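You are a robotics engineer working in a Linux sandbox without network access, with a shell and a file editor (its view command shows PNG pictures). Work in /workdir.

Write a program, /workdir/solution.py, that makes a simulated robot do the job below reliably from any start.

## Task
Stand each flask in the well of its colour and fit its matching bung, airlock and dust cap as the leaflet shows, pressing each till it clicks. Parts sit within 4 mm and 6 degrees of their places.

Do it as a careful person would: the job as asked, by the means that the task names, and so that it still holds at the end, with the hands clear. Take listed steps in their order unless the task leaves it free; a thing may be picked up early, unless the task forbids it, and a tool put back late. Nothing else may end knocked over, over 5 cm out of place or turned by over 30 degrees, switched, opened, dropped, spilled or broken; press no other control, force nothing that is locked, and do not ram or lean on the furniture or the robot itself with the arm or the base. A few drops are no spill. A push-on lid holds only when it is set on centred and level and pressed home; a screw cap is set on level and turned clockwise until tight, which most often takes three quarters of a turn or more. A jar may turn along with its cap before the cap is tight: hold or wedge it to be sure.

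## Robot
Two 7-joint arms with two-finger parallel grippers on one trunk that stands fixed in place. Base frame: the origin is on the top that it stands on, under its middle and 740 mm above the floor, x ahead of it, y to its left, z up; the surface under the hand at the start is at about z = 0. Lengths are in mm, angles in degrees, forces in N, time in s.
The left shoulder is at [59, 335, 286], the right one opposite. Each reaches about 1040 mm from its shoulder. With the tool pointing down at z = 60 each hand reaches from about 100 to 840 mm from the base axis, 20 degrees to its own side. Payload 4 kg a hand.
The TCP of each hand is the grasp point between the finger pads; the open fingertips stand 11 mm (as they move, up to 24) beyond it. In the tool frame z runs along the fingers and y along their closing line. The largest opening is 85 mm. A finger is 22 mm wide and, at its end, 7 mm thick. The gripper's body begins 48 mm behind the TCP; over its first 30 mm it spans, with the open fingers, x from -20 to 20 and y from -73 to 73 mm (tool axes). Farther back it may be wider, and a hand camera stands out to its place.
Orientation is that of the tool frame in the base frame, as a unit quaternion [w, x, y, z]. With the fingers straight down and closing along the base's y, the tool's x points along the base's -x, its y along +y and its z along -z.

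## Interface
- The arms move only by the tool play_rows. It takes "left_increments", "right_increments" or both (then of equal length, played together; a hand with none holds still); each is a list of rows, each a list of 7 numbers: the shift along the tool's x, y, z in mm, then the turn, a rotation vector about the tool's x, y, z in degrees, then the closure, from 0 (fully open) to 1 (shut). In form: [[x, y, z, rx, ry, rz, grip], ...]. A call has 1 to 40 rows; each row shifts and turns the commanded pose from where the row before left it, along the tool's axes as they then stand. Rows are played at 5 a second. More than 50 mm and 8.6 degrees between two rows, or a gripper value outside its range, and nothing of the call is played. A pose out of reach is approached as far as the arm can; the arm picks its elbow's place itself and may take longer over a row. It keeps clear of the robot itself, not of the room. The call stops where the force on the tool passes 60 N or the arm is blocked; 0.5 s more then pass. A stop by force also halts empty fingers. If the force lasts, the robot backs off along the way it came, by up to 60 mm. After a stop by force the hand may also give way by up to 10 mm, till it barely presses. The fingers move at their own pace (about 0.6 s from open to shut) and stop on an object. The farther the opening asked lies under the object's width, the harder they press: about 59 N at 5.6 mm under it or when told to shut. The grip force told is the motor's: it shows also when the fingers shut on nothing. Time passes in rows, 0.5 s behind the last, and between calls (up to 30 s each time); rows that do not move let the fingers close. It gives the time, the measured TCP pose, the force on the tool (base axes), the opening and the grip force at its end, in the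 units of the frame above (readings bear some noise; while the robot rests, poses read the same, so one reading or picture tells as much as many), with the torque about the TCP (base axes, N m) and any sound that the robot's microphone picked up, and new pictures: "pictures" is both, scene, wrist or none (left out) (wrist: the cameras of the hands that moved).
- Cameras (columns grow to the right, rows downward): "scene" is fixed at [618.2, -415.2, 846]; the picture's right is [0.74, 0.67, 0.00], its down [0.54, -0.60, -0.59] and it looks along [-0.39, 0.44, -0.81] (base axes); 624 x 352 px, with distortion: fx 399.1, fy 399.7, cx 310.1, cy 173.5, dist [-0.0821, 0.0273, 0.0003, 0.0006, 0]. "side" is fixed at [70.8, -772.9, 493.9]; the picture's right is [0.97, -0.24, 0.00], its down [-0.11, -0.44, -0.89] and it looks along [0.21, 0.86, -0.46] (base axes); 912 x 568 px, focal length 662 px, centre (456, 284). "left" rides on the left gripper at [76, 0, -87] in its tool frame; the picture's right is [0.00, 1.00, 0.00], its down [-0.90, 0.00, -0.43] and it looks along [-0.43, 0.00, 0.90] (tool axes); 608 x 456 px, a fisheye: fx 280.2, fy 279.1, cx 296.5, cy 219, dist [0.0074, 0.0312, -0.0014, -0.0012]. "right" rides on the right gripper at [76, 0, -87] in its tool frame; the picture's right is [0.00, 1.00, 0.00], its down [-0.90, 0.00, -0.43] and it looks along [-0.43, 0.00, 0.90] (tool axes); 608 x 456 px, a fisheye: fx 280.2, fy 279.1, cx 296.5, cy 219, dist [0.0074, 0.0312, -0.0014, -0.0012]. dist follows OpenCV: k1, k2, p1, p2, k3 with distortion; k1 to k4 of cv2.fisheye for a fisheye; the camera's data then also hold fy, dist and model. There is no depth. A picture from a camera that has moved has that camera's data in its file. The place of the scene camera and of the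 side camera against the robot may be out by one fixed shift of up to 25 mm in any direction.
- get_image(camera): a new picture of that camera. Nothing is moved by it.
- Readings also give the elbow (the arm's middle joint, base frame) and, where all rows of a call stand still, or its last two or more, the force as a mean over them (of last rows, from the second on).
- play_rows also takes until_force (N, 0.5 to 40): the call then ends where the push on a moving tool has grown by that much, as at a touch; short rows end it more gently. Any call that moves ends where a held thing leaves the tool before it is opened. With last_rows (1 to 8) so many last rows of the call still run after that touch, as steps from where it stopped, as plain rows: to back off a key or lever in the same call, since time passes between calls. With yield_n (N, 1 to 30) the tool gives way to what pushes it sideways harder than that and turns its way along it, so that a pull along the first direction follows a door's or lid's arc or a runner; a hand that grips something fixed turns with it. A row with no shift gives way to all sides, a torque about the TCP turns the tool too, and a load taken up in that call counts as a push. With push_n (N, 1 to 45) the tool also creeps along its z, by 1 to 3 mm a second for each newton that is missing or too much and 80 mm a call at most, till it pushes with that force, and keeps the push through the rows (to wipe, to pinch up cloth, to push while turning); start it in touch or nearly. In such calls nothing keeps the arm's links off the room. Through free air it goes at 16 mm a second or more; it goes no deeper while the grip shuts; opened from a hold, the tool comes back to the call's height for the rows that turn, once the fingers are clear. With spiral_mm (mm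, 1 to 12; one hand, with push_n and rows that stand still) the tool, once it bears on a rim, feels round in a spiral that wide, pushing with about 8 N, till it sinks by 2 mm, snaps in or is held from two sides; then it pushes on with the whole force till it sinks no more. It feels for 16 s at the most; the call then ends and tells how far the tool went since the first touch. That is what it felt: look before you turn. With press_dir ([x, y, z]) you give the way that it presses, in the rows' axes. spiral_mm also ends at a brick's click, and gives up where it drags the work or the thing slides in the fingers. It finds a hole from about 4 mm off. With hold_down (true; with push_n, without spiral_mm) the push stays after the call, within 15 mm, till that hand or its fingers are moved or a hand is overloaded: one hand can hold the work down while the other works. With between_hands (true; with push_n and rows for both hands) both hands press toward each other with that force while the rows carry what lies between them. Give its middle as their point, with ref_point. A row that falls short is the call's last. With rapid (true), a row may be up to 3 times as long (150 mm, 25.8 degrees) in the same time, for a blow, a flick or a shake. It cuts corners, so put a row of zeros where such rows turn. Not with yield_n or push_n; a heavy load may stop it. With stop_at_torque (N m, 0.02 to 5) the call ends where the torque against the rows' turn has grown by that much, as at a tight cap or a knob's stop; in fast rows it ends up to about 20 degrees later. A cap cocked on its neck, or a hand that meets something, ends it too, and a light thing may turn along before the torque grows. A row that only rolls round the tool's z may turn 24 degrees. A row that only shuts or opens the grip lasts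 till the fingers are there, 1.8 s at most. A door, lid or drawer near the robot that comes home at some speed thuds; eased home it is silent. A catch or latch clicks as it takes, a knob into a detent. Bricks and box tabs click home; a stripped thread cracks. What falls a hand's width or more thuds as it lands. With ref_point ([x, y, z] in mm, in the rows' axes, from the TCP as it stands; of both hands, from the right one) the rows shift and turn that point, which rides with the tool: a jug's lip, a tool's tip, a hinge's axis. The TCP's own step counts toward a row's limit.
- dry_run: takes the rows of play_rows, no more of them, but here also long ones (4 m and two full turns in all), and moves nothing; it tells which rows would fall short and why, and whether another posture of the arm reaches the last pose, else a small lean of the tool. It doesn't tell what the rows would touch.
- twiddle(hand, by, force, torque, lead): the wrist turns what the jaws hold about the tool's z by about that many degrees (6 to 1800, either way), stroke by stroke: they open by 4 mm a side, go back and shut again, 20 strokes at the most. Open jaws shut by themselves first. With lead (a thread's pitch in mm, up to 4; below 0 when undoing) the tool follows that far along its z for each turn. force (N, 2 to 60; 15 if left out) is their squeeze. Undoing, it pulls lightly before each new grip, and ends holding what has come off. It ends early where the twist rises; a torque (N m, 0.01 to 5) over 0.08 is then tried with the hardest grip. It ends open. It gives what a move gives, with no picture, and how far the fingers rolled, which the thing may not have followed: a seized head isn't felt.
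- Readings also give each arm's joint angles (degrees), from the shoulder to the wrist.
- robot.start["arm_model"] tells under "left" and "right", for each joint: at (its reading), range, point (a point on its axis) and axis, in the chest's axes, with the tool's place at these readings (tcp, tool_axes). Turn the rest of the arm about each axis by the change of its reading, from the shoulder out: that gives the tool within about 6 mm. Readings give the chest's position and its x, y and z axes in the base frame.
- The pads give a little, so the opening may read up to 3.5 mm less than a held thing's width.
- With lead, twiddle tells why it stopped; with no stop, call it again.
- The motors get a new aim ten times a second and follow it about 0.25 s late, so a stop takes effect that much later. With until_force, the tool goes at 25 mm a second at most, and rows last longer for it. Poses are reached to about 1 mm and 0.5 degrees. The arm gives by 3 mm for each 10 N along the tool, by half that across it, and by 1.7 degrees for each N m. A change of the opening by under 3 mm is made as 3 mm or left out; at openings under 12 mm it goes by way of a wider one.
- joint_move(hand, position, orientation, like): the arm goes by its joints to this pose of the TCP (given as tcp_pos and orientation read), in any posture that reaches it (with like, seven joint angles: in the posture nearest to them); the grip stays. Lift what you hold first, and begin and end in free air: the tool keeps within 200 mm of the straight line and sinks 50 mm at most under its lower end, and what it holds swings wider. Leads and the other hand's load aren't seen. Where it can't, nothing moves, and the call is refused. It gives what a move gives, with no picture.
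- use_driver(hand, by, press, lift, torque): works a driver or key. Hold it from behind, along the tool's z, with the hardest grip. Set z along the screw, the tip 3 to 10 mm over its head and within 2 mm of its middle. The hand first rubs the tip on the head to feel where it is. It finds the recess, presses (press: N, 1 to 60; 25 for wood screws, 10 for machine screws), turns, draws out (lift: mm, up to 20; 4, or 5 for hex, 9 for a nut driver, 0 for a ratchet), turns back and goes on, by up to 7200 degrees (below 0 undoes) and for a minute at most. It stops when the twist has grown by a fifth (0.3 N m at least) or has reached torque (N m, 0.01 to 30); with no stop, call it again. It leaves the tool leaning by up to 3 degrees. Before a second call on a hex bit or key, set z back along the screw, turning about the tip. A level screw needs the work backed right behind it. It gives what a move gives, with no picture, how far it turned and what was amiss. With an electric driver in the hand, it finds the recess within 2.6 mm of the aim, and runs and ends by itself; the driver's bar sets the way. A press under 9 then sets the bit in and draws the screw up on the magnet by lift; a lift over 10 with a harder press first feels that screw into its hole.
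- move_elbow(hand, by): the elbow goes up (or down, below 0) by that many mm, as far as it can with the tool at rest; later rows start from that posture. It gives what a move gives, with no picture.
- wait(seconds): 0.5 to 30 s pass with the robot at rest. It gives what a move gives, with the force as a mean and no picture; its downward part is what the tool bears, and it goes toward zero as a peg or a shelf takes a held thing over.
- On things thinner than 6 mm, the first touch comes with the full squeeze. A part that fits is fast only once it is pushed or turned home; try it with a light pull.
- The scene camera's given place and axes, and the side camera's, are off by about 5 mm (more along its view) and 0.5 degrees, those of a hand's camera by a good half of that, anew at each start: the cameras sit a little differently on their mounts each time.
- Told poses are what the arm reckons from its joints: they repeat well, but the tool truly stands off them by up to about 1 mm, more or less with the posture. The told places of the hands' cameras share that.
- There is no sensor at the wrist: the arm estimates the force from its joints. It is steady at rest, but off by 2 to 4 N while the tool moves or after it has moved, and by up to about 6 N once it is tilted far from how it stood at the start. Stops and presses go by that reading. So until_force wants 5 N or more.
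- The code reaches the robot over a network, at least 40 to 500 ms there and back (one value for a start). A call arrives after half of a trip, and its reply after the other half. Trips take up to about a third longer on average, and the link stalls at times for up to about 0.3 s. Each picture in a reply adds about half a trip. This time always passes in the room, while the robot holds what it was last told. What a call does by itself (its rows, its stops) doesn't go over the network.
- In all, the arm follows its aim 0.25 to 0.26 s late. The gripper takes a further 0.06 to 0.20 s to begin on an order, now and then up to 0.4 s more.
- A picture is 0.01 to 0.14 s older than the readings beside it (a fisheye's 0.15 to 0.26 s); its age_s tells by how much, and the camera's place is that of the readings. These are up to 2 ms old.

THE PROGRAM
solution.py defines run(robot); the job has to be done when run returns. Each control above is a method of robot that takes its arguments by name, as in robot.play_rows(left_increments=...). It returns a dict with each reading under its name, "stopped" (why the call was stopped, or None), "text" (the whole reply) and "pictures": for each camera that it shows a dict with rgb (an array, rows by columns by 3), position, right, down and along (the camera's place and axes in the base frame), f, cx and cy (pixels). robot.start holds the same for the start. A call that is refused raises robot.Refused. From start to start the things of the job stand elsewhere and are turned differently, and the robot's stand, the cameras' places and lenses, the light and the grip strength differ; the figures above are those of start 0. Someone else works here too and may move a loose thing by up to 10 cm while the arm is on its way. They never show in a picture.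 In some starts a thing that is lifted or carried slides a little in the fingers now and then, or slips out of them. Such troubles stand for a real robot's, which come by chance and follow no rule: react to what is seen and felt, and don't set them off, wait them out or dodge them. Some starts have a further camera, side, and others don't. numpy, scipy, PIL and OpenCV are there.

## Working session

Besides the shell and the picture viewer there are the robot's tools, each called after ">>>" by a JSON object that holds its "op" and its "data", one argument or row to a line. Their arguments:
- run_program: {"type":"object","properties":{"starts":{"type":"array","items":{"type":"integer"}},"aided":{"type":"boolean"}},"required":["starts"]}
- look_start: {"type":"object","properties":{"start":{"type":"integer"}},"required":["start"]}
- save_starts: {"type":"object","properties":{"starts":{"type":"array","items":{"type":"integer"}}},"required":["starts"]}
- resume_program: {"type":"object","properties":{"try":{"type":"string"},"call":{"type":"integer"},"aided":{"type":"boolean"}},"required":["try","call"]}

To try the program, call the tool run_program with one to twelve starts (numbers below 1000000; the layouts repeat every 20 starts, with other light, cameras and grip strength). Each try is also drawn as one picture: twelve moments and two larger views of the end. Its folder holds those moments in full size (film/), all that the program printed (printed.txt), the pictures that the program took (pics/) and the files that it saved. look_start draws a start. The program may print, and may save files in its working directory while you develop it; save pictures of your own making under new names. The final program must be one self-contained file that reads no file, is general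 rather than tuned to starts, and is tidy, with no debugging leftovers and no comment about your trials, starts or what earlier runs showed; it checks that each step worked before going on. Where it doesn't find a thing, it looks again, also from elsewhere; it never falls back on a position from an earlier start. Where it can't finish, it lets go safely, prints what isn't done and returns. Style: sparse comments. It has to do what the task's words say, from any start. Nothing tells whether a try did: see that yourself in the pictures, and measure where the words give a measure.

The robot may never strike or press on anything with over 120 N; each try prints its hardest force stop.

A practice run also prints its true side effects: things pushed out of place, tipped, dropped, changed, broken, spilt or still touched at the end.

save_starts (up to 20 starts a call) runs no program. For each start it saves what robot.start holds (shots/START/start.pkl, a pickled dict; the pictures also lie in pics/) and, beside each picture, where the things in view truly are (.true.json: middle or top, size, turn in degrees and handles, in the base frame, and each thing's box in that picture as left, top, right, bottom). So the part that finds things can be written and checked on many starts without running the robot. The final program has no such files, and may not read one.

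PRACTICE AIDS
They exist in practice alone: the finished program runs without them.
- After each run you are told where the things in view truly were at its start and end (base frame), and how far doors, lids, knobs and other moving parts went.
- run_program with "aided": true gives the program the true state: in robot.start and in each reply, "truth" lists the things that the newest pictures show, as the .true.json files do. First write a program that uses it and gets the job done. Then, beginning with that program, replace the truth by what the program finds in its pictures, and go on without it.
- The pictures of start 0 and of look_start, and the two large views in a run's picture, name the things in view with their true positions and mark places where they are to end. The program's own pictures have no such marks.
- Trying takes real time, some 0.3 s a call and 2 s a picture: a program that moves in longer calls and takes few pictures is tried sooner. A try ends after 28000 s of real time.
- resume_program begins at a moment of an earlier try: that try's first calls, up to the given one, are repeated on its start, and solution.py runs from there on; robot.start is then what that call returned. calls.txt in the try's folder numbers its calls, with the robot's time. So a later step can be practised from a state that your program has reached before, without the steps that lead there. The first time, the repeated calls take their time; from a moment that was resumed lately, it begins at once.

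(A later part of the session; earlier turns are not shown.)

```bash
cd /workdir && ls && ls src dev && wc -l src/*.py && cat build.sh && ls runs | tail -20
```

```text
a.png
b.png
build.sh
dev
mont.py
pics
runs
shots
solution.py
src
start0
truth.py
dev:
basic.py
crops.py
data.py
e1.py
e2.py
e3.py
e4.py
e5.py
e6.py
e7.py
e8.py
ed.py
evalg.py
evalp.py
exp.py
harness.py
kin0.py
lg.py
model0.py
over.py
showlog.py
stats.py
t.py
viz.py
x2.py

src:
10_geometry.py
20_robot_model.py
25_things.py
30_vision.py
35_fitting.py
40_scene.py
45_planning.py
50_hand.py
60_job.py
  158 src/10_geometry.py
  206 src/20_robot_model.py
  115 src/25_things.py
   79 src/30_vision.py
  195 src/35_fitting.py
  340 src/40_scene.py
  175 src/45_planning.py
  193 src/50_hand.py
  436 src/60_job.py
 1897 total
#!/bin/bash
# build.sh [dev files...]: concatenates src/ (and dev extras) into solution.py
cd /workdir; cat src/*.py "$@" > solution.py; python3 -c "import ast;ast.parse(open('solution.py').read())"
016_start39
017_start26
018_start39
019_start22
019_start26
019_start39
020_start21
020_start23
020_start25
020_start26
020_start28
020_start39
021_start23
021_start40
021_start44
021_start49
021_start52
021_start54
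021_start57
021_start58
```

```bash
cd /workdir && cat src/10_geometry.py src/25_things.py src/45_planning.py
```

```text
"""Stands three flasks in their wells and fits each with its bung, airlock and dust cap.

Lengths are in mm, forces in N; angles are in degrees unless a name says otherwise.
"""
import collections
import contextlib
import functools
import itertools
from dataclasses import dataclass, replace

import cv2
import numpy as np
from scipy import ndimage, optimize
from scipy.spatial.transform import Rotation

UP = np.array([0.0, 0.0, 1.0])


# ---------------------------------------------------------------- geometry

def norm(v):
    return np.sqrt(np.einsum("...i,...i", v, v))


def unit(v):
    v = np.asarray(v, float)
    return v / np.maximum(norm(v), 1e-12)[..., None]


def turn(axis, degrees):
    """Rotation matrices about the x (0), y (1) or z (2) axis."""
    a = np.radians(np.asarray(degrees, float))
    i, j = (axis + 1) % 3, (axis + 2) % 3
    m = np.zeros(a.shape + (3, 3))
    m[..., axis, axis] = 1
    m[..., i, i] = m[..., j, j] = np.cos(a)
    m[..., j, i] = np.sin(a)
    m[..., i, j] = -np.sin(a)
    return m


def rotvec(radians):
    return Rotation.from_rotvec(radians).as_matrix()


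def apply(rot, v):
    return np.einsum("...ij,...j->...i", rot, v)


def transposed(rot):
    return np.swapaxes(rot, -1, -2)


def heading(yaw, tilt=90.0):
    return (turn(2, yaw) @ turn(1, tilt))[..., 2]


def angle_between(a, b):
    return np.degrees(np.arccos(np.clip(np.einsum("...i,...i", unit(a), unit(b)), -1, 1)))


def yaw_of(v):
    return np.degrees(np.arctan2(v[..., 1], v[..., 0]))


def frame_along(axis):
    """Axes whose z is the given one and whose y is level."""
    return turn(2, yaw_of(axis)) @ turn(1, angle_between(axis, UP))


def least_turn(start, end):
    return rotvec(unit(np.cross(start, end)) * np.radians(angle_between(start, end)))


def tool_down(yaw=0.0, lean=0.0):
    """Fingers down; at yaw 0 the camera is on the robot's side, and a lean points the fingers away from it."""
    return turn(2, yaw) @ turn(1, 180.0 - np.asarray(lean, float))


def grid(*ranges):
    return np.stack(np.meshgrid(*ranges, indexing="ij"), -1).reshape(-1, len(ranges)).astype(float)


def box_distance(excess):
    return norm(np.maximum(excess, 0)) + np.minimum(excess.max(-1), 0)


class Box:
    def __init__(self, centre, half, rot=np.eye(3)):
        self.centre, self.half, self.rot = np.array(centre, float), np.array(half, float), rot
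        self.reach = norm(self.half)

    def distance(self, points):
        return box_distance(np.abs((points - self.centre) @ self.rot) - self.half)


class Wedge(Box):
    """A box less what lies above its diagonal, which rises along its own y."""

    def distance(self, points):
        local = (points - self.centre) @ self.rot
        above = local @ unit([0, -self.half[2], self.half[1]])
        return np.maximum(box_distance(np.abs(local) - self.half), above)


class Cylinder:
    def __init__(self, start, end, radius):
        start, end = np.array(start, float), np.array(end, float)
        self.centre, self.axis = (start + end) / 2, unit(end - start)
        self.half, self.radius = norm(end - start) / 2, radius
        self.reach = np.hypot(self.half, radius)

    def distance(self, points):
        offset = points - self.centre
        along = offset @ self.axis
        across = np.sqrt(np.maximum(np.einsum("...i,...i", offset, offset) - along ** 2, 0)) - self.radius
        along = np.abs(along) - self.half
        return np.hypot(np.maximum(along, 0), np.maximum(across, 0)) + np.minimum(np.maximum(along, across), 0)


class Balls:
    def __init__(self, centres, radii):
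        self.centres, self.radii = centres, radii
        self.centre = centres.mean(0)
        self.reach = (norm(centres - self.centre) + radii).max()

    def distance(self, points):
        square = (points ** 2).sum(-1)[..., None] - 2 * points @ self.centres.T + (self.centres ** 2).sum(-1)
        return (np.sqrt(np.maximum(square, 0)) - self.radii).min(-1)


class Voxels:
    def __init__(self, points, step):
        self.step, self.corner = step, points.min(0) - 15 * step
        cells = np.round((points - self.corner) / step).astype(int)
        empty = np.ones(cells.max(0) + 16, bool)
        empty[tuple(cells.T)] = False
        self.field = step * (ndimage.distance_transform_edt(empty) - ndimage.distance_transform_edt(~empty))
        self.centre = points.mean(0)
        self.reach = norm(points - self.centre).max()

    def distance(self, points):
        return ndimage.map_coordinates(self.field, np.moveaxis((points - self.corner) / self.step, -1, 0), order=1, mode="nearest")


def clearance(solids, centres, radii, most=40.0, table=0.0):
    """Least gap of each set of balls (..., n, 3) to the solids and the table, capped at most."""
    gaps = np.minimum(centres[..., 2] - radii - table, most).reshape(-1)
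    points = centres.reshape(-1, 3)
    radii = np.broadcast_to(radii, centres.shape[:-1]).reshape(-1)
    square = np.einsum("ij,ij->i", points, points)
    for solid in solids:
        away = square - 2 * points @ solid.centre + solid.centre @ solid.centre
        near = np.flatnonzero(away < (solid.reach + radii + most) ** 2)
        gaps[near] = np.minimum(gaps[near], solid.distance(points[near]) - radii[near])
    return gaps.reshape(centres.shape[:-1]).min(-1)


# ---------------------------------------------------------------- the things of the job

COLOURS = ("yellow", "green", "red")
BOARD_TOP, RACK_TOP, STAND_TOP = 9.0, 26.0, 45.0
WELL_PITCH, WELL_RADIUS, MARK_OFFSET, MARK_HALF = 88.0, 29.6, -38.0, np.array([31.0, 5.0])
BOARD_HALF, STAND_HALF = np.array([310.0, 130.0]), np.array([135.0, 45.0])
LEAFLET_HALF_WIDTH, LEAFLET_RUN, LEAFLET_HEIGHT = 210.0, 140.0, 265.0


@dataclass(frozen=True, eq=False)
class Kind:
    """A round part. Heights run along its axis from the end that goes in; discs are (radius, from, to)."""
    name: str
    length: float
    middle: float
    body: tuple      # discs that bound it
    painted: tuple   # discs that show its colour
    grips: tuple     # discs that the fingers may take
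    rims: tuple      # circles (radius, height) that show as edges
    flanks: tuple    # pairs of circles between which its side shows as an edge
    rests: tuple     # (tilt, height of its middle) in which it lies still
    seat: float      # z of its lower end when fitted
    entry: float     # how deep it goes in

    @property
    def extent(self):
        return max(np.hypot(radius, end - self.middle) for radius, *ends in self.painted for end in ends)

    def hang(self, rise):
        """How far its lowest point lies under its middle when the axis has this z."""
        return np.max([radius * np.sqrt(np.maximum(1 - rise ** 2, 0)) + (self.middle - end) * rise
                       for radius, *ends in self.body for end in ends], axis=0)


FLASK = Kind(
    "flask", length=122, middle=45, seat=27, entry=18, rests=((0, 45), (92, 28)),
    body=((29.2, 0, 78), (26.5, 78, 92), (21, 92, 103), (16, 103, 122)),
    painted=((25.3, 4, 84.5), (29.3, 27, 67.5)), grips=((16, 103, 122), (29, 24, 72)),
    rims=((24.8, 84.5), (29.3, 67.5), (29.3, 60), (29.3, 34.5), (29.3, 27), (25.5, 4), (16, 122), (11, 122)),
    flanks=(((29, 2), (29, 27)), ((29.3, 27), (29.3, 67.5)), ((26, 70), (24.8, 84.5)), ((26, 5), (26, 27)),
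            ((26, 88), (16, 103)), ((16, 103), (16, 122))))
BUNG = Kind(
    "bung", length=27, middle=15, seat=137, entry=12, rests=((0, 15), (63, 14.7), (90, 15.5), (180, 12)),
    body=((9.5, 0, 3), (11, 3, 12), (15.5, 12, 27)), painted=((10.5, 0, 12), (15.5, 12, 27)), grips=((15.5, 12, 27),),
    rims=((15.5, 27), (5, 27), (15.5, 12), (9.5, 0), (5, 0)), flanks=(((15.5, 12), (15.5, 27)), ((11, 3), (11, 12))))
AIRLOCK = Kind(
    "airlock", length=60, middle=37, seat=148, entry=16, rests=((90, 15), (180, 23)),
    body=((4.5, 0, 16), (15, 18, 60)), painted=((4.5, 0, 16), (10.5, 16, 21), (13, 18.5, 21), (15, 21, 60)),
    grips=((15, 21, 60),), rims=((15, 60), (15, 21), (10, 16), (3.5, 0)), flanks=(((15, 21), (15, 60)), ((4.5, 2), (4.5, 16))))
CAP = Kind(
    "dust cap", length=14, middle=7, seat=199, entry=9, rests=((0, 7), (90, 18.5), (180, 7)),
    body=((18.5, 0, 14),), painted=((18.5, 0, 14),), grips=((18.5, 0, 14),),
    rims=((18.5, 14), (18.5, 0), (15.5, 0)), flanks=(((18.5, 0), (18.5, 14)),))
KINDS = (FLASK, BUNG, AIRLOCK, CAP)


@dataclass(frozen=True, eq=False)
class Part:
    kind: Kind
    colour: str
    centre: np.ndarray
    axis: np.ndarray

    key = property(lambda self: (self.kind, self.colour))

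    def __str__(self):
        return f"{self.colour} {self.kind.name}"

    def at(self, height):
        """The point of its axis at this height over its lower end."""
        return self.centre + np.multiply.outer(np.asarray(height) - self.kind.middle, self.axis)

    def moved(self, position, rot):
        return replace(self, centre=position + rot @ self.centre, axis=rot @ self.axis)

    def seen_from(self, position, rot):
        return self.moved(-position @ rot, rot.T)

    def reversed(self):
        return replace(self, axis=-self.axis)

    def solids(self, shrink=0.0):
        return [Cylinder(self.at(low), self.at(high), radius - shrink) for radius, low, high in self.kind.body]

    def balls(self):
        """Balls that cover it."""
        return np.array([(*self.at(height), 1.15 * radius) for radius, low, high in self.kind.body
                         for height in np.linspace(low, high, int((high - low) / radius) + 2)])

    def skin(self):
        """Points all over its surface."""
        ring = heading(np.arange(0, 360, 22.5)) @ frame_along(self.axis).T
        return np.vstack([self.at(height) + radius * ring for radius, low, high in self.kind.body
                          for height in np.linspace(low, high, int((high - low) / 12) + 2)])


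@dataclass(frozen=True)
class Spot:
    """Where something lies on the table."""
    x: float
    y: float
    yaw: float

    rot = property(lambda self: turn(2, self.yaw))

    def point(self, local):
        return np.asarray(local, float) @ self.rot.T + [self.x, self.y, 0]

    def local(self, points):
        return (points - [self.x, self.y, 0]) @ self.rot

    def box(self, centre, half):
        return Box(self.point(centre), half, self.rot)


# ---------------------------------------------------------------- planning grasps

HOVER = 75.0
ROLLS = turn(2, np.arange(0, 360, 15))
FINGER_ROOM = {8.0: 0.0, 5.0: 1.0, 3.0: 3.0}   # room left beside a part by the open fingers: its cost


@dataclass(frozen=True, eq=False)
class Grasp:
    part: Part       # in the tool's frame
    width: float
    cost: float

    @property
    def endwise(self):
        return abs(self.part.axis[1]) > 0.7


@dataclass(frozen=True, eq=False)
class Stance:
    """A pose of the tool in which it holds a part, with a clear way straight up."""
    grasp: Grasp
    position: np.ndarray
    rot: np.ndarray
    opening: float
    cost: float
    posture: np.ndarray = None   # at hovering height


def pad_contact(part, disc):
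    """How long a line of the disc surely lies between the pads, and the middle of that line."""
    radius, low, high = disc
    line = part.at(np.arange(low + 0.25, high, 0.5))
    shifted = line + np.array([(2, 0, 0), (-2, 0, 0), (0, 0, 1.5), (0, 0, -1.5)])[:, None]
    depth = fingertip_reach(2 * radius) - shifted[..., 2]
    inside = (np.abs(shifted[..., 0]) < PAD_HALF_WIDTH) & (depth > 0) & (depth < PAD_LENGTH)
    return inside.sum(1).min() / 2, line[inside.any(0)].mean(0) if inside.any() else line[0]


def fouls(part, width, solids):
    """Whether the tool, shut on a part, comes too near to the part's wider sections or to solids in the tool's frame."""
    balls = tool_balls(width)
    own = [Cylinder(part.at(low), part.at(high), radius - 3.5 * (radius < width / 2 + 0.4)) for radius, low, high in part.kind.body]
    return clearance(own + solids, balls[:, :3], balls[:, 3], table=-np.inf) < 2.5


@functools.cache
def grasps_of(kind):
    """All sound ways to hold a kind, cheapest first."""
    found = []
    for disc, slant in itertools.product(kind.grips, np.arange(-165, 181, 15)):
        radius, low, high = disc
        axis, tip, span = turn(1, 180 - slant) @ UP, fingertip_reach(2 * radius), (high - low) / 2
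        xs = np.arange(-4, 5) * (2 + span * abs(axis[0]) / 4)
        for x, depth in itertools.product(xs, np.arange(-span * abs(axis[2]) // 1, 22 + span * abs(axis[2]), 1.5 + span / 15)):
            part = Part(kind, "", np.array([x, 0, tip - depth]) + (kind.middle - low - span) * axis, axis)
            contact, middle = pad_contact(part, disc)
            if contact >= 5 and not fouls(part, 2 * radius, []):
                lever = abs((part.centre - middle) @ axis) * abs(axis[0]) if kind is FLASK else 0
                cost = 50 / contact + 0.03 * middle[0] ** 2 + 0.04 * abs(tip - 12 - middle[2]) + 4 * lever / contact + radius / 6
                found += [Grasp(part, 2 * radius, cost)] * bool(cost < 22)
    if kind is not FLASK:
        found += [Grasp(Part(kind, "", np.array([0, side * (kind.middle - kind.length / 2), fingertip_reach(kind.length) - depth]),
                             np.array([0.0, side, 0])), kind.length, 12 + 30 / depth) for side in (-1, 1) for depth in (5, 8, 11)]
    return sorted(found, key=lambda grasp: grasp.cost)


def below(part):
    """The solids on which a part sits when fitted, wherever it is now."""
    under = KINDS[:KINDS.index(part.kind)]
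    return [solid for kind in under for solid in
            replace(part, kind=kind, centre=part.at(kind.seat + kind.middle - part.kind.seat)).solids()]


@functools.cache
def fitting_grasps(kind):
    return [replace(grasp, cost=grasp.cost + 0.5 * (angle_between(grasp.part.axis, -UP) / 40) ** 2) for grasp in grasps_of(kind)
            if not grasp.endwise and grasp.part.axis[2] < 0.3 and not fouls(grasp.part, grasp.width, below(grasp.part))]


def stances(part, grasps, ground, solids, avoid=()):
    """Clear stances at a part, about cheapest first, one for each way the tool can be turned."""
    held = np.array([[grasp.part.centre, grasp.part.axis] for grasp in grasps])
    rots = frame_along(part.axis) @ ROLLS @ transposed(frame_along(held[:, 1]))[:, None]
    positions = part.centre - apply(rots, held[:, None, 0])
    tilts = angle_between(rots[..., 2], -UP)
    costs = np.array([grasp.cost for grasp in grasps])[:, None] + (tilts / 40) ** 2
    for position, rot in avoid:
        costs = costs + 6 * (norm(positions - position) < 25) * (np.einsum("...ij,ij", rots, rot) > 2.85)
    for i, grasp in enumerate(grasps):
        tips = grid((-11, 11), (-grasp.width / 2, grasp.width / 2), [fingertip_reach(grasp.width)])
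        costs[i, (placed(tips, positions[i], rots[i])[..., 2].min(-1) < max(part.skin()[:, 2].min() - 10, 1.5)) | (tilts[i] > 106)] = np.inf
    order = np.column_stack(np.unravel_index(np.argsort(costs, axis=None), costs.shape))[:np.isfinite(costs).sum()]
    solids = [solid for solid in solids if solid.distance(part.centre[None])[0] < 480]
    done = set()

    def gap(balls, position, rot, others, heights):
        centres = placed(balls, position + np.multiply.outer(heights, UP), rot)
        low = clearance(ground, centres[0], balls[:, 3], most=4) + 1.5
        return low if low < 3.5 else clearance(others, centres.reshape(-1, 3), np.tile(balls[:, 3], len(heights)), 12, -np.inf) + 1

    for i, j in order:
        grasp, position, rot = grasps[i], positions[i, j], rots[i, j]
        key = (j, grasp.width, *np.round(held[i, 1], 2))
        if key in done:
            continue
        shut = gap(tool_balls(grasp.width), position, rot, solids, [0.0])
        if shut < 3.5:
            continue
        for room, cost in FINGER_ROOM.items():
            opening = min(grasp.width + 2 * room, FULL_OPENING)
            wide = gap(tool_balls(opening), position, rot, solids + part.solids(shrink=3), [0, 8, 18, 32, 50, HOVER])
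            if wide >= 3.5:
                done.add(key)
                yield Stance(grasp, position, rot, opening, costs[i, j] + cost + 12 / (min(shut, wide) - 1))
                break


def reached(arm, options, solids, start):
    """The cheapest of the stances, with the posture for it, when the arm comes from a posture; or None."""
    if not options:
        return None
    positions, rots = np.array([s.position for s in options]), np.array([s.rot for s in options])
    low, high = arm.postures(positions, rots), arm.postures(positions + HOVER * UP, rots)
    costs = np.array([s.cost for s in options])[:, None] + (arm.strain(low) + arm.strain(high)) / 40
    costs = np.nan_to_num(costs + np.abs(high - start).max(-1) / 90 + (np.abs(high - low).max(-1) / 25) ** 2, nan=np.inf, posinf=np.inf)
    for i, j in np.column_stack(np.unravel_index(np.argsort(costs, axis=None), costs.shape))[:min(np.isfinite(costs).sum(), 120)]:
        if np.abs(high[i, j] - low[i, j]).max() < 60 and arm.gap(np.array([low[i, j], high[i, j]]), solids, BODY_BALLS).min() > 6:
            return replace(options[i], cost=costs[i, j], posture=high[i, j])
    return None


class Planner:
    """Finds a hand, and its stances, to take one part and put it somewhere."""

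    def __init__(self, scene, part, hands, avoid=()):
        self.part, self.hands, self.avoid = part, hands, avoid
        self.ground = scene.supports[:1]
        self.things = [solid for solid in scene.solids(without=[part.key]) if solid is not self.ground[0]]
        self.solids = self.things + hands[0].arm.column + hands[0].other.arm.column
        self.on_top = [solid for key, other in scene.parts.items() if key != part.key for solid in other.solids(shrink=4)]

    def buried(self):
        return clearance(self.on_top, (self.part.skin() + np.multiply.outer([8, 20, 40], UP)[:, None]).reshape(-1, 3), 0.0, table=-np.inf) < 0

    def room(self, hand):
        """What an arm has to keep off while the other one is parked."""
        other = hand.other.arm
        return self.ground + self.things + other.column + other.solids(other.parked, rough_tool_balls(FULL_OPENING))

    def can_take(self):
        picks = list(itertools.islice(stances(self.part, grasps_of(self.part.kind), self.ground, self.solids), 30))
        return any(reached(hand.arm, picks, self.room(hand), hand.posture) for hand in self.hands)

    def placing(self, hand, goal):
        """A stance in which a hand puts what it holds at the goal, or None."""
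        return reached(hand.arm, list(stances(goal, [hand.grasp], self.ground, self.solids)), self.room(hand), hand.posture)

    def best(self, grasps, goal):
        """The cheapest (hand, pick, place), or None."""
        best, least, found = None, np.inf, 0
        places = functools.cache(lambda grasp: list(stances(goal, [grasp], self.ground, self.solids)))
        for pick in stances(self.part, grasps, self.ground, self.solids, self.avoid):
            if found > 24 or pick.cost + pick.grasp.cost > least + 3:
                break
            for hand in self.hands if places(pick.grasp) else ():
                take = reached(hand.arm, [pick], self.room(hand), hand.posture)
                if take is not None and take.cost + min(place.cost for place in places(pick.grasp)) < least:
                    place = reached(hand.arm, places(pick.grasp), self.room(hand), take.posture)
                    if place is not None and take.cost + place.cost < least:
                        best, least = (hand, take, place), take.cost + place.cost
                found += take is not None and best is not None
        return best
```

```bash
cd /workdir && cat src/60_job.py
```

```text
# ---------------------------------------------------------------- the job

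SURVEY = ((400, 280, 260, 0), (300, 330, 250, 90), (200, 250, 250, 180), (330, 40, 230, 270), (330, 40, 230, 150), (330, 40, 230, 30))
SIGHT = unit([-0.26, 0, 0.97])
SEARCH = [np.zeros(3)] * 2 + [radius * heading(yaw) for radius, yaws in ((2.5, (0, 180, 60, 240, 120, 300)), (5, (0, 180, 90, 270)))
                              for yaw in yaws]
SQUEEZE = 6.5
TRIES, MISHAPS = 8, 45


def viewpoints(point, distances, slopes, rolls):
    """Poses of a tool whose camera looks at a point from all round, and the camera's place in each."""
    yaw, distance, slope, roll = grid(np.arange(0, 360, 20), distances, slopes, rolls).T
    rays = heading(yaw, 90 + slope)
    rots = frame_along(rays) @ turn(2, roll) @ frame_along(SIGHT).T
    eyes = point - distance[:, None] * rays
    return eyes - rots @ CAMERA_IN_TOOL, rots, eyes


def blocked(eyes, targets, solids):
    """For each camera place, the share of the targets that solids hide from it."""
    lines = eyes[:, None] - targets
    steps = np.linspace(40, norm(lines), 18, axis=-1)[..., None]
    return (clearance(solids, targets[:, None] + unit(lines)[:, :, None] * steps, 0.0, most=10) < 8).mean(1)


class Job:
    def __init__(self, robot):
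        self.link = Link(robot)
        self.hands = left, right = Hand(self.link, "left"), Hand(self.link, "right")
        left.other, right.other = right, left
        self.scene = Scene()
        self.tries = collections.Counter()
        self.failed = collections.defaultdict(list)
        self.surveys = 0
        self.random = np.random.default_rng(0)
        self.unsure = None   # the place of the part last worked on, till that has worked

    # looking

    def make_room(self, hand):
        try:
            hand.other.park(self.scene.solids())
        except NoWay:
            hand.park(self.scene.solids())
            hand.other.park(self.scene.solids())

    def go(self, hand, posture):
        self.make_room(hand)
        hand.travel(posture, self.scene.solids())

    def survey(self):
        """Views of the whole table from both hands, from other places each time."""
        views, random, stray = [], self.random, min(self.surveys, 1)
        self.surveys += 1
        for hand in sorted(self.hands, key=lambda hand: hand.position[2] + 100 * hand.arm.side):
            self.make_room(hand)
            hand.grip(FULL_OPENING)
            for x, y, z, yaw in SURVEY:
                position = [x, hand.arm.side * y + 30, z] + stray * random.uniform(-1, 1, 3) * [50, 70, 0]
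                rot = tool_down(hand.arm.side * yaw + stray * random.uniform(-30, 30), stray * random.uniform(0, 20))
                posture = hand.best_posture(position + np.outer((0, 50, 90), UP), rot[None], self.scene.solids(), (0, 100, 200))
                if posture is not None:
                    self.go(hand, posture)
                    views.append(hand.look())
        return views

    def look_at(self, hand, point, distance, count, slope=50):
        """Views of a point from different sides."""
        self.make_room(hand)
        hand.grip(FULL_OPENING)
        positions, rots, eyes = viewpoints(point, [distance], slope + np.array([-5, 15, 35]), [180])
        things = [solid for solid in self.scene.solids() if solid.distance(point[None])[0] > 0]
        costs = 80 * blocked(eyes, point[None], things + hand.arm.column + hand.other.arm.column)
        costs += np.abs(angle_between(eyes - point, UP) - 90 + slope) + self.random.uniform(0, 15, len(eyes))
        views = []
        for _ in range(count):
            posture = hand.best_posture(positions, rots, self.scene.solids(), costs)
            if posture is not None:
                self.go(hand, posture)
                views.append(hand.look())
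                costs += 4 * np.maximum(50 - angle_between(eyes - point, views[-1].origin - point), 0)
        return views

    def watch(self, hand, goal):
        """Brings the other hand's camera to where it sees the held part and its goal from the side."""
        held, watcher = hand.held, hand.other
        targets = np.array([held.at(0), held.centre, goal.at(0) + (goal.kind.entry + 2) * UP, goal.centre + goal.kind.entry * UP])
        point, distance = targets.mean(0), 150 + 1.8 * goal.kind.extent
        positions, rots, eyes = viewpoints(point, (distance, distance + 60), (15, 30, 45), (0, 90, 180, 270))
        rays = unit(point - eyes)
        costs = 500 * blocked(eyes, targets, self.scene.solids() + hand.bulk()) + 0.7 * norm(eyes - point)
        costs += 250 * np.abs(np.abs(rays @ hand.rot[:, 1]) - 0.7) + 100 * np.abs(rays[:, 2] + 0.4)
        path = hand.arm.shifted(hand.posture, np.outer((0, -HOVER / 2, -HOVER - 10), UP))
        solids = self.scene.solids() + [solid for posture in path[np.isfinite(path).all(1)] for solid in hand.arm.solids(posture, hand.balls(), 20)]
        watcher.grip(FULL_OPENING)
        for _ in range(3):
            posture = watcher.best_posture(positions, rots, solids, costs)
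            if posture is None:
                return
            try:
                return watcher.travel(posture, self.scene.solids())
            except NoWay:
                costs += 300 * (norm(positions - watcher.arm.forward(posture)[0]) < 90)

    def look_with_both(self):
        return [hand.look() for hand in self.hands]

    def take_stock(self, near):
        """Finds the loose parts anew: those near a place, or all of them."""
        scene = self.scene
        if near is not None:
            views = self.look_at(self.hands[int(near[1] < 0)], near * [1, 1, 0] + 25 * UP, 330, 4)
            scene.forget(views, near, 130)
            scene.find_parts(views)
            if not scene.missing():
                return
        views, settled = [], False
        for _ in range(3):
            views += self.survey()
            if not settled and scene.find_fixtures(views):
                scene.forget(views, np.zeros(3), np.inf)
                settled = True
            if settled:
                scene.find_parts(views)
                if not scene.missing():
                    return
        if not settled:
            raise Setback("the stand did not show")

    def inspect(self, hand, key):
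        """Takes a close look at a loose part; gives the views."""
        scene, part = self.scene, self.scene.parts[key]
        views = self.look_at(hand, part.centre, 150 + 1.7 * part.kind.extent, 2 if scene.rests(part) and self.tries[key] < 2 else 3)
        if len(views) < 2:
            return views
        found, score = max(scene.best_pose(views, part), scene.identify(views, part.colour, [part.kind], part.centre), key=lambda fit: fit[1])
        if DEBUG: print("   seed", round(float(score), 2))
        if score < (0.3 if part.kind is FLASK else 0.4):
            scene.mirages.append(part)
            raise Setback(f"the {part} is not where it was")
        scene.parts[key] = found
        return views

    def check_grasp(self, hand, views):
        """Measures how the part sits between the fingers, if both cameras have it in sight."""
        part = hand.held
        if min(view.sharpness(part.centre) for view in views) < 0.3:
            return
        rays, screens, fits = self.scene.rays(views, part, 18, part.kind.extent / 20), self.scene.screens(part), []
        slipped = rough_fit(rays, part, np.array([5, 0.5, 5]), (0, 12, 0), hand.rot)
        for guess, swing, trust in ((part, 0.05 * part.kind.extent, 1.0), (slipped, 5, 0.92)):
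            fit, clarity = fine_fit(guess, views, (3, 1, 3), (0.5, swing, 0.5), hand.rot, screens, reaches=(3, 1.5))
            fits.append((trust * np.sqrt(clarity) * rays.match(fit)[0], fit))
        score, fit = max(fits, key=lambda entry: entry[0])
        if DEBUG: print("  grasp scores", [round(float(s), 2) for s, _ in fits])
        if score > 0.2:
            hand.grasp = replace(hand.grasp, part=fit.seen_from(hand.position, hand.rot))

    def aim(self, hand, views, goal):
        """The pose in which the held part is at its goal, from where the views show what it goes into."""
        scene = self.scene
        if goal.kind is FLASK:
            offsets = [mark_offset(view, scene.stand, along, colour) for view in views for colour, along in scene.wells.items()]
            offset = np.median([offset for offset in offsets if offset is not None] or [np.zeros(3)], 0)
        else:
            base = scene.seated(KINDS[KINDS.index(goal.kind) - 1], goal.colour)
            fit = fine_fit(base, views, (1.5, 1.5, 0.7), (0.4, 0.4, 0), solids=scene.screens(base) + hand.held.solids(), reaches=(3, 1.5))[0]
            offset = fit.at(base.kind.length) - base.at(base.kind.length)
        if DEBUG: print("  aim", offset.round(1))
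        return hand.pose_for(replace(goal, centre=goal.centre + offset))

    # handling

    def pick(self, hand, stance, key, views):
        scene, planned = self.scene, self.scene.parts[key]
        self.failed[key].append((stance.position, stance.rot))
        self.go(hand, stance.posture)
        hand.grip(stance.opening)
        view = hand.look()
        if scene.denies([view], planned):
            raise Setback(f"the {planned} is not where it was")
        part = scene.parts[key] = scene.refined(views + [view], planned)
        if norm(part.centre - planned.centre) > 4 or angle_between(part.axis, planned.axis) > 8:
            raise Setback(f"the {planned} has shifted")
        rot = least_turn(planned.axis, part.axis) @ stance.rot
        position = part.centre - rot @ stance.grasp.part.centre
        hand.come_down(position, rot)
        hand.reach(position, rot, within=0.8)
        hand.grip(stance.grasp.width - SQUEEZE)
        if not hand.holds() or hand.opening > stance.grasp.width + 2.5:
            hand.grip(stance.opening)
            raise Setback(f"the fingers missed the {part}")
        held = part.seen_from(hand.position, hand.rot)
        hand.grasp = replace(stance.grasp, part=replace(stance.grasp.part, colour=part.colour,
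                                                        centre=np.where([1, 0, 1], held.centre, stance.grasp.part.centre)))
        del scene.parts[key]
        hand.shift(HOVER * UP)

    def hover(self, hand, goal, stance=None):
        """Brings the held part over a goal; gives the stance there and the views."""
        for _ in range(3):
            stance = stance or Planner(self.scene, goal, self.hands).placing(hand, goal)
            if stance is None:
                break
            self.go(hand, stance.posture)
            self.watch(hand, goal)
            views = self.look_with_both()
            self.check_grasp(hand, views)
            now, planned = hand.grasp.part, stance.grasp.part
            if norm(now.centre - planned.centre) < 3.5 and angle_between(now.axis, planned.axis) < 6:
                return stance, views
            stance = None
        raise Setback(f"the {goal} sits badly in the fingers")

    def release(self, hand, stance, part):
        hand.grasp = None
        hand.grip(stance.opening)
        self.scene.parts[part.key] = part
        hand.shift(HOVER * UP)

    def set_down(self, hand, goal, stance=None):
        stance = self.hover(hand, goal, stance)[0]
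        position, rot = hand.pose_for(goal)
        hand.come_down(position + 12 * UP, rot)
        rest = hand.push
        hand.lower(18, 6, step=2)
        hand.ease(rest)
        self.release(hand, stance, goal)

    def insert(self, hand, goal, views):
        """Feels the held part into its place; gives the push at rest and the TCP's height when it is home."""
        above = (goal.kind.entry + 6) * UP
        home, rot = self.aim(hand, views, goal)
        hand.come_down(home + above + 4 * UP, rot)
        for offset in SEARCH:
            views = self.look_with_both()
            self.check_grasp(hand, views)
            home, rot = self.aim(hand, views, goal)
            hand.reach(home + offset + above, rot)
            rest = hand.push
            hand.lower(above[2] + 4, 6)
            if hand.position[2] - home[2] < 0.48 * goal.kind.entry:
                return rest, home[2]
            hand.shift((home + above + 4 - hand.position) * UP)
        self.unsure = None
        raise Setback(f"the {goal} did not go in")

    def press_from_above(self, hand, part):
        """Presses a part home with the tips of the shut fingers; tells whether it is home."""
        hand.grip(0)
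        top = part.at(part.kind.length) + fingertip_reach(0) * UP
        posture = hand.best_posture((top + 45 * UP)[None], tool_down(np.arange(0, 360, 30)), self.scene.solids())
        if posture is None:
            return False
        self.go(hand, posture)
        hand.reach(top + 20 * UP, hand.rot)
        rest, clicks = hand.push, self.link.clicks
        hand.lower(24, 6)
        home = hand.press(rest, top[2] - 4, clicks) or abs(hand.position[2] - top[2]) < 1.2
        hand.shift(50 * UP)
        return home

    def fit(self, hand, stance, goal):
        scene = self.scene
        stance, views = self.hover(hand, goal, stance)
        if goal.kind is not FLASK and scene.denies(views, scene.seated(KINDS[KINDS.index(goal.kind) - 1], goal.colour)):
            self.unsure = None
            raise Setback(f"what takes the {goal} is not in its place")
        clicks = self.link.clicks
        rest, height = self.insert(hand, goal, views)
        if goal.kind is FLASK:
            hand.lower(hand.position[2] - height + 4, 6)
            home = hand.position[2] - height < 5
            hand.ease(rest)
        else:
            hand.grip(0)
            home = hand.press(rest, height - 4, clicks)
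        self.release(hand, stance, goal)
        self.unsure = goal.centre
        if scene.denies(self.look_with_both(), goal):
            raise Setback(f"the {goal} did not stay in its place")
        if home:
            scene.fitted.add(goal.key)

    def settle(self, hand, part):
        """Finishes a part that already stands in its place."""
        goal = self.scene.parts[part.key] = self.scene.seated(*part.key)
        if part.kind is not FLASK and not self.press_from_above(hand, goal):
            raise Setback(f"the {goal} did not go home")
        self.scene.fitted.add(goal.key)

    # deciding

    def direct_plan(self, part, hands):
        planner = Planner(self.scene, part, hands, self.failed[part.key])
        return None if planner.buried() else planner.best(fitting_grasps(part.kind), self.scene.seated(*part.key))

    def moving_plan(self, part, hands):
        """A plan to move a part to where it can be taken well, and that pose; or None."""
        planner = Planner(self.scene, part, hands, self.failed[part.key])
        if planner.buried() or not planner.can_take():
            return None
        for berth in self.scene.berths(part):
            plan = planner.best(grasps_of(part.kind), berth)
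            if plan is not None and self.direct_plan(berth, self.hands) is not None:
                return plan, berth
        return None

    def choose(self, keys):
        """The next part to handle and the hand for it: one that can be fitted, else one to move out of a tight spot."""
        parts = sorted((self.scene.parts[key] for key in keys), key=lambda part: (self.tries[part.key], part.axis[2]))
        for part in parts:
            if self.scene.sits(part, 10):
                return part.key, self.hands[int(part.centre[1] < 0)], True
        for part in parts:
            plan = self.direct_plan(part, self.hands)
            if plan is not None:
                return part.key, plan[0], True
        loose = [part for key, part in self.scene.parts.items() if key not in self.scene.fitted and key not in keys]
        beside = sorted(loose, key=lambda other: norm(other.centre - parts[0].centre))[:2]
        for part in parts + [other for other in beside if norm(other.centre - parts[0].centre) < 130 and self.tries[other.key] < 3]:
            plan = self.moving_plan(part, self.hands)
            if plan is not None:
                return part.key, plan[0][0], part.key in keys
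        return parts[0].key, self.hands[int(parts[0].centre[1] < 0)], True

    def handle(self, key, hand, due):
        views = self.inspect(hand, key)
        part = self.scene.parts[key]
        if due and self.scene.sits(part):
            return self.settle(hand, part)
        plan = due and (self.direct_plan(part, [hand]) or self.direct_plan(part, [hand.other]))
        if plan:
            hand, take, place = plan
            self.pick(hand, take, key, views)
            return self.fit(hand, place, self.scene.seated(*key))
        plan = self.moving_plan(part, self.hands)
        if plan is None:
            raise Setback(f"there is no way to take the {part}")
        (hand, take, place), berth = plan
        self.pick(hand, take, key, views)
        self.set_down(hand, berth, place)

    def due(self):
        """The parts of the earliest step that is still open and can be worked on."""
        scene = self.scene
        for under, kind in zip((None, *KINDS), KINDS):
            keys = [(kind, colour) for colour in COLOURS if (kind, colour) not in scene.fitted and (kind, colour) in scene.parts
                    and self.tries[kind, colour] < TRIES and (under is None or (under, colour) in scene.fitted)]
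            if keys:
                return keys
        return []

    def put_away(self, hand):
        """Sets down what a hand holds: well placed if it can, else as it is on the nearest free ground."""
        planner = Planner(self.scene, hand.held, self.hands)
        berths = list(self.scene.berths(hand.held))
        for berth in berths:
            stance = planner.placing(hand, berth)
            if stance is not None:
                with contextlib.suppress(Setback):
                    return self.set_down(hand, berth, stance)
                break
        if hand.grasp is None or not hand.holds():
            return
        spots = np.unique([berth.centre * [1, 1, 0] + 200 * UP for berth in berths], axis=0).reshape(-1, 1, 3)
        rots = turn(2, np.arange(0, 360, 30)) @ least_turn(hand.rot[:, 2], -UP) @ hand.rot
        posture = hand.best_posture(spots - rots @ hand.grasp.part.centre, rots, self.scene.solids())
        if posture is not None:
            with contextlib.suppress(NoWay):
                self.go(hand, posture)
        rest = hand.push
        any(hand.lower(150, 6, step=5) for _ in range(4))
        hand.ease(rest)
        self.unsure = hand.held.centre
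        hand.grasp = None
        hand.grip(hand.opening + 12)
        hand.shift(HOVER * UP)

    def let_go(self):
        """Frees the hands and raises them."""
        for hand in self.hands:
            if not hand.holds():
                hand.grasp = None
            elif hand.grasp is None:
                hand.grip(hand.opening + 12)
            if hand.position[2] < 290:
                hand.shift(min(60, 290 - hand.position[2]) * UP)
            if hand.grasp is not None:
                self.put_away(hand)

    def all_in_place(self):
        """Looks the stand over; what is gone from its place counts as loose again."""
        middle = self.scene.stand.point([0, 0, 150])
        views = self.look_at(self.hands[int(middle[1] < 0)], middle, 300, 3, slope=35)
        self.scene.forget(views, middle, 0)
        return not self.scene.missing()

    def step(self):
        key, hand, due = self.choose(self.due())
        self.tries[key] += 1
        self.unsure = self.scene.parts[key].centre
        self.handle(key, hand, due)
        self.unsure = None

    def work(self):
        rounds = 0
        for _ in range(MISHAPS):
            try:
                self.let_go()
                self.take_stock(self.unsure)
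                while self.due():
                    self.step()
                rounds += 1
                if self.all_in_place() or rounds == 3:
                    return
            except Setback as setback:
                print(f"{setback}; looking again")

    def finish(self):
        with contextlib.suppress(Setback):
            self.let_go()
        for hand in self.hands:
            with contextlib.suppress(Setback):
                hand.park(self.scene.solids())
        undone = [f"{colour} {kind.name}" for kind in KINDS for colour in COLOURS if (kind, colour) not in self.scene.fitted]
        print("Not done: " + ", ".join(undone) if undone else "All parts are fitted.")


def run(robot):
    job = Job(robot)
    try:
        job.work()
    finally:
        job.finish()
```

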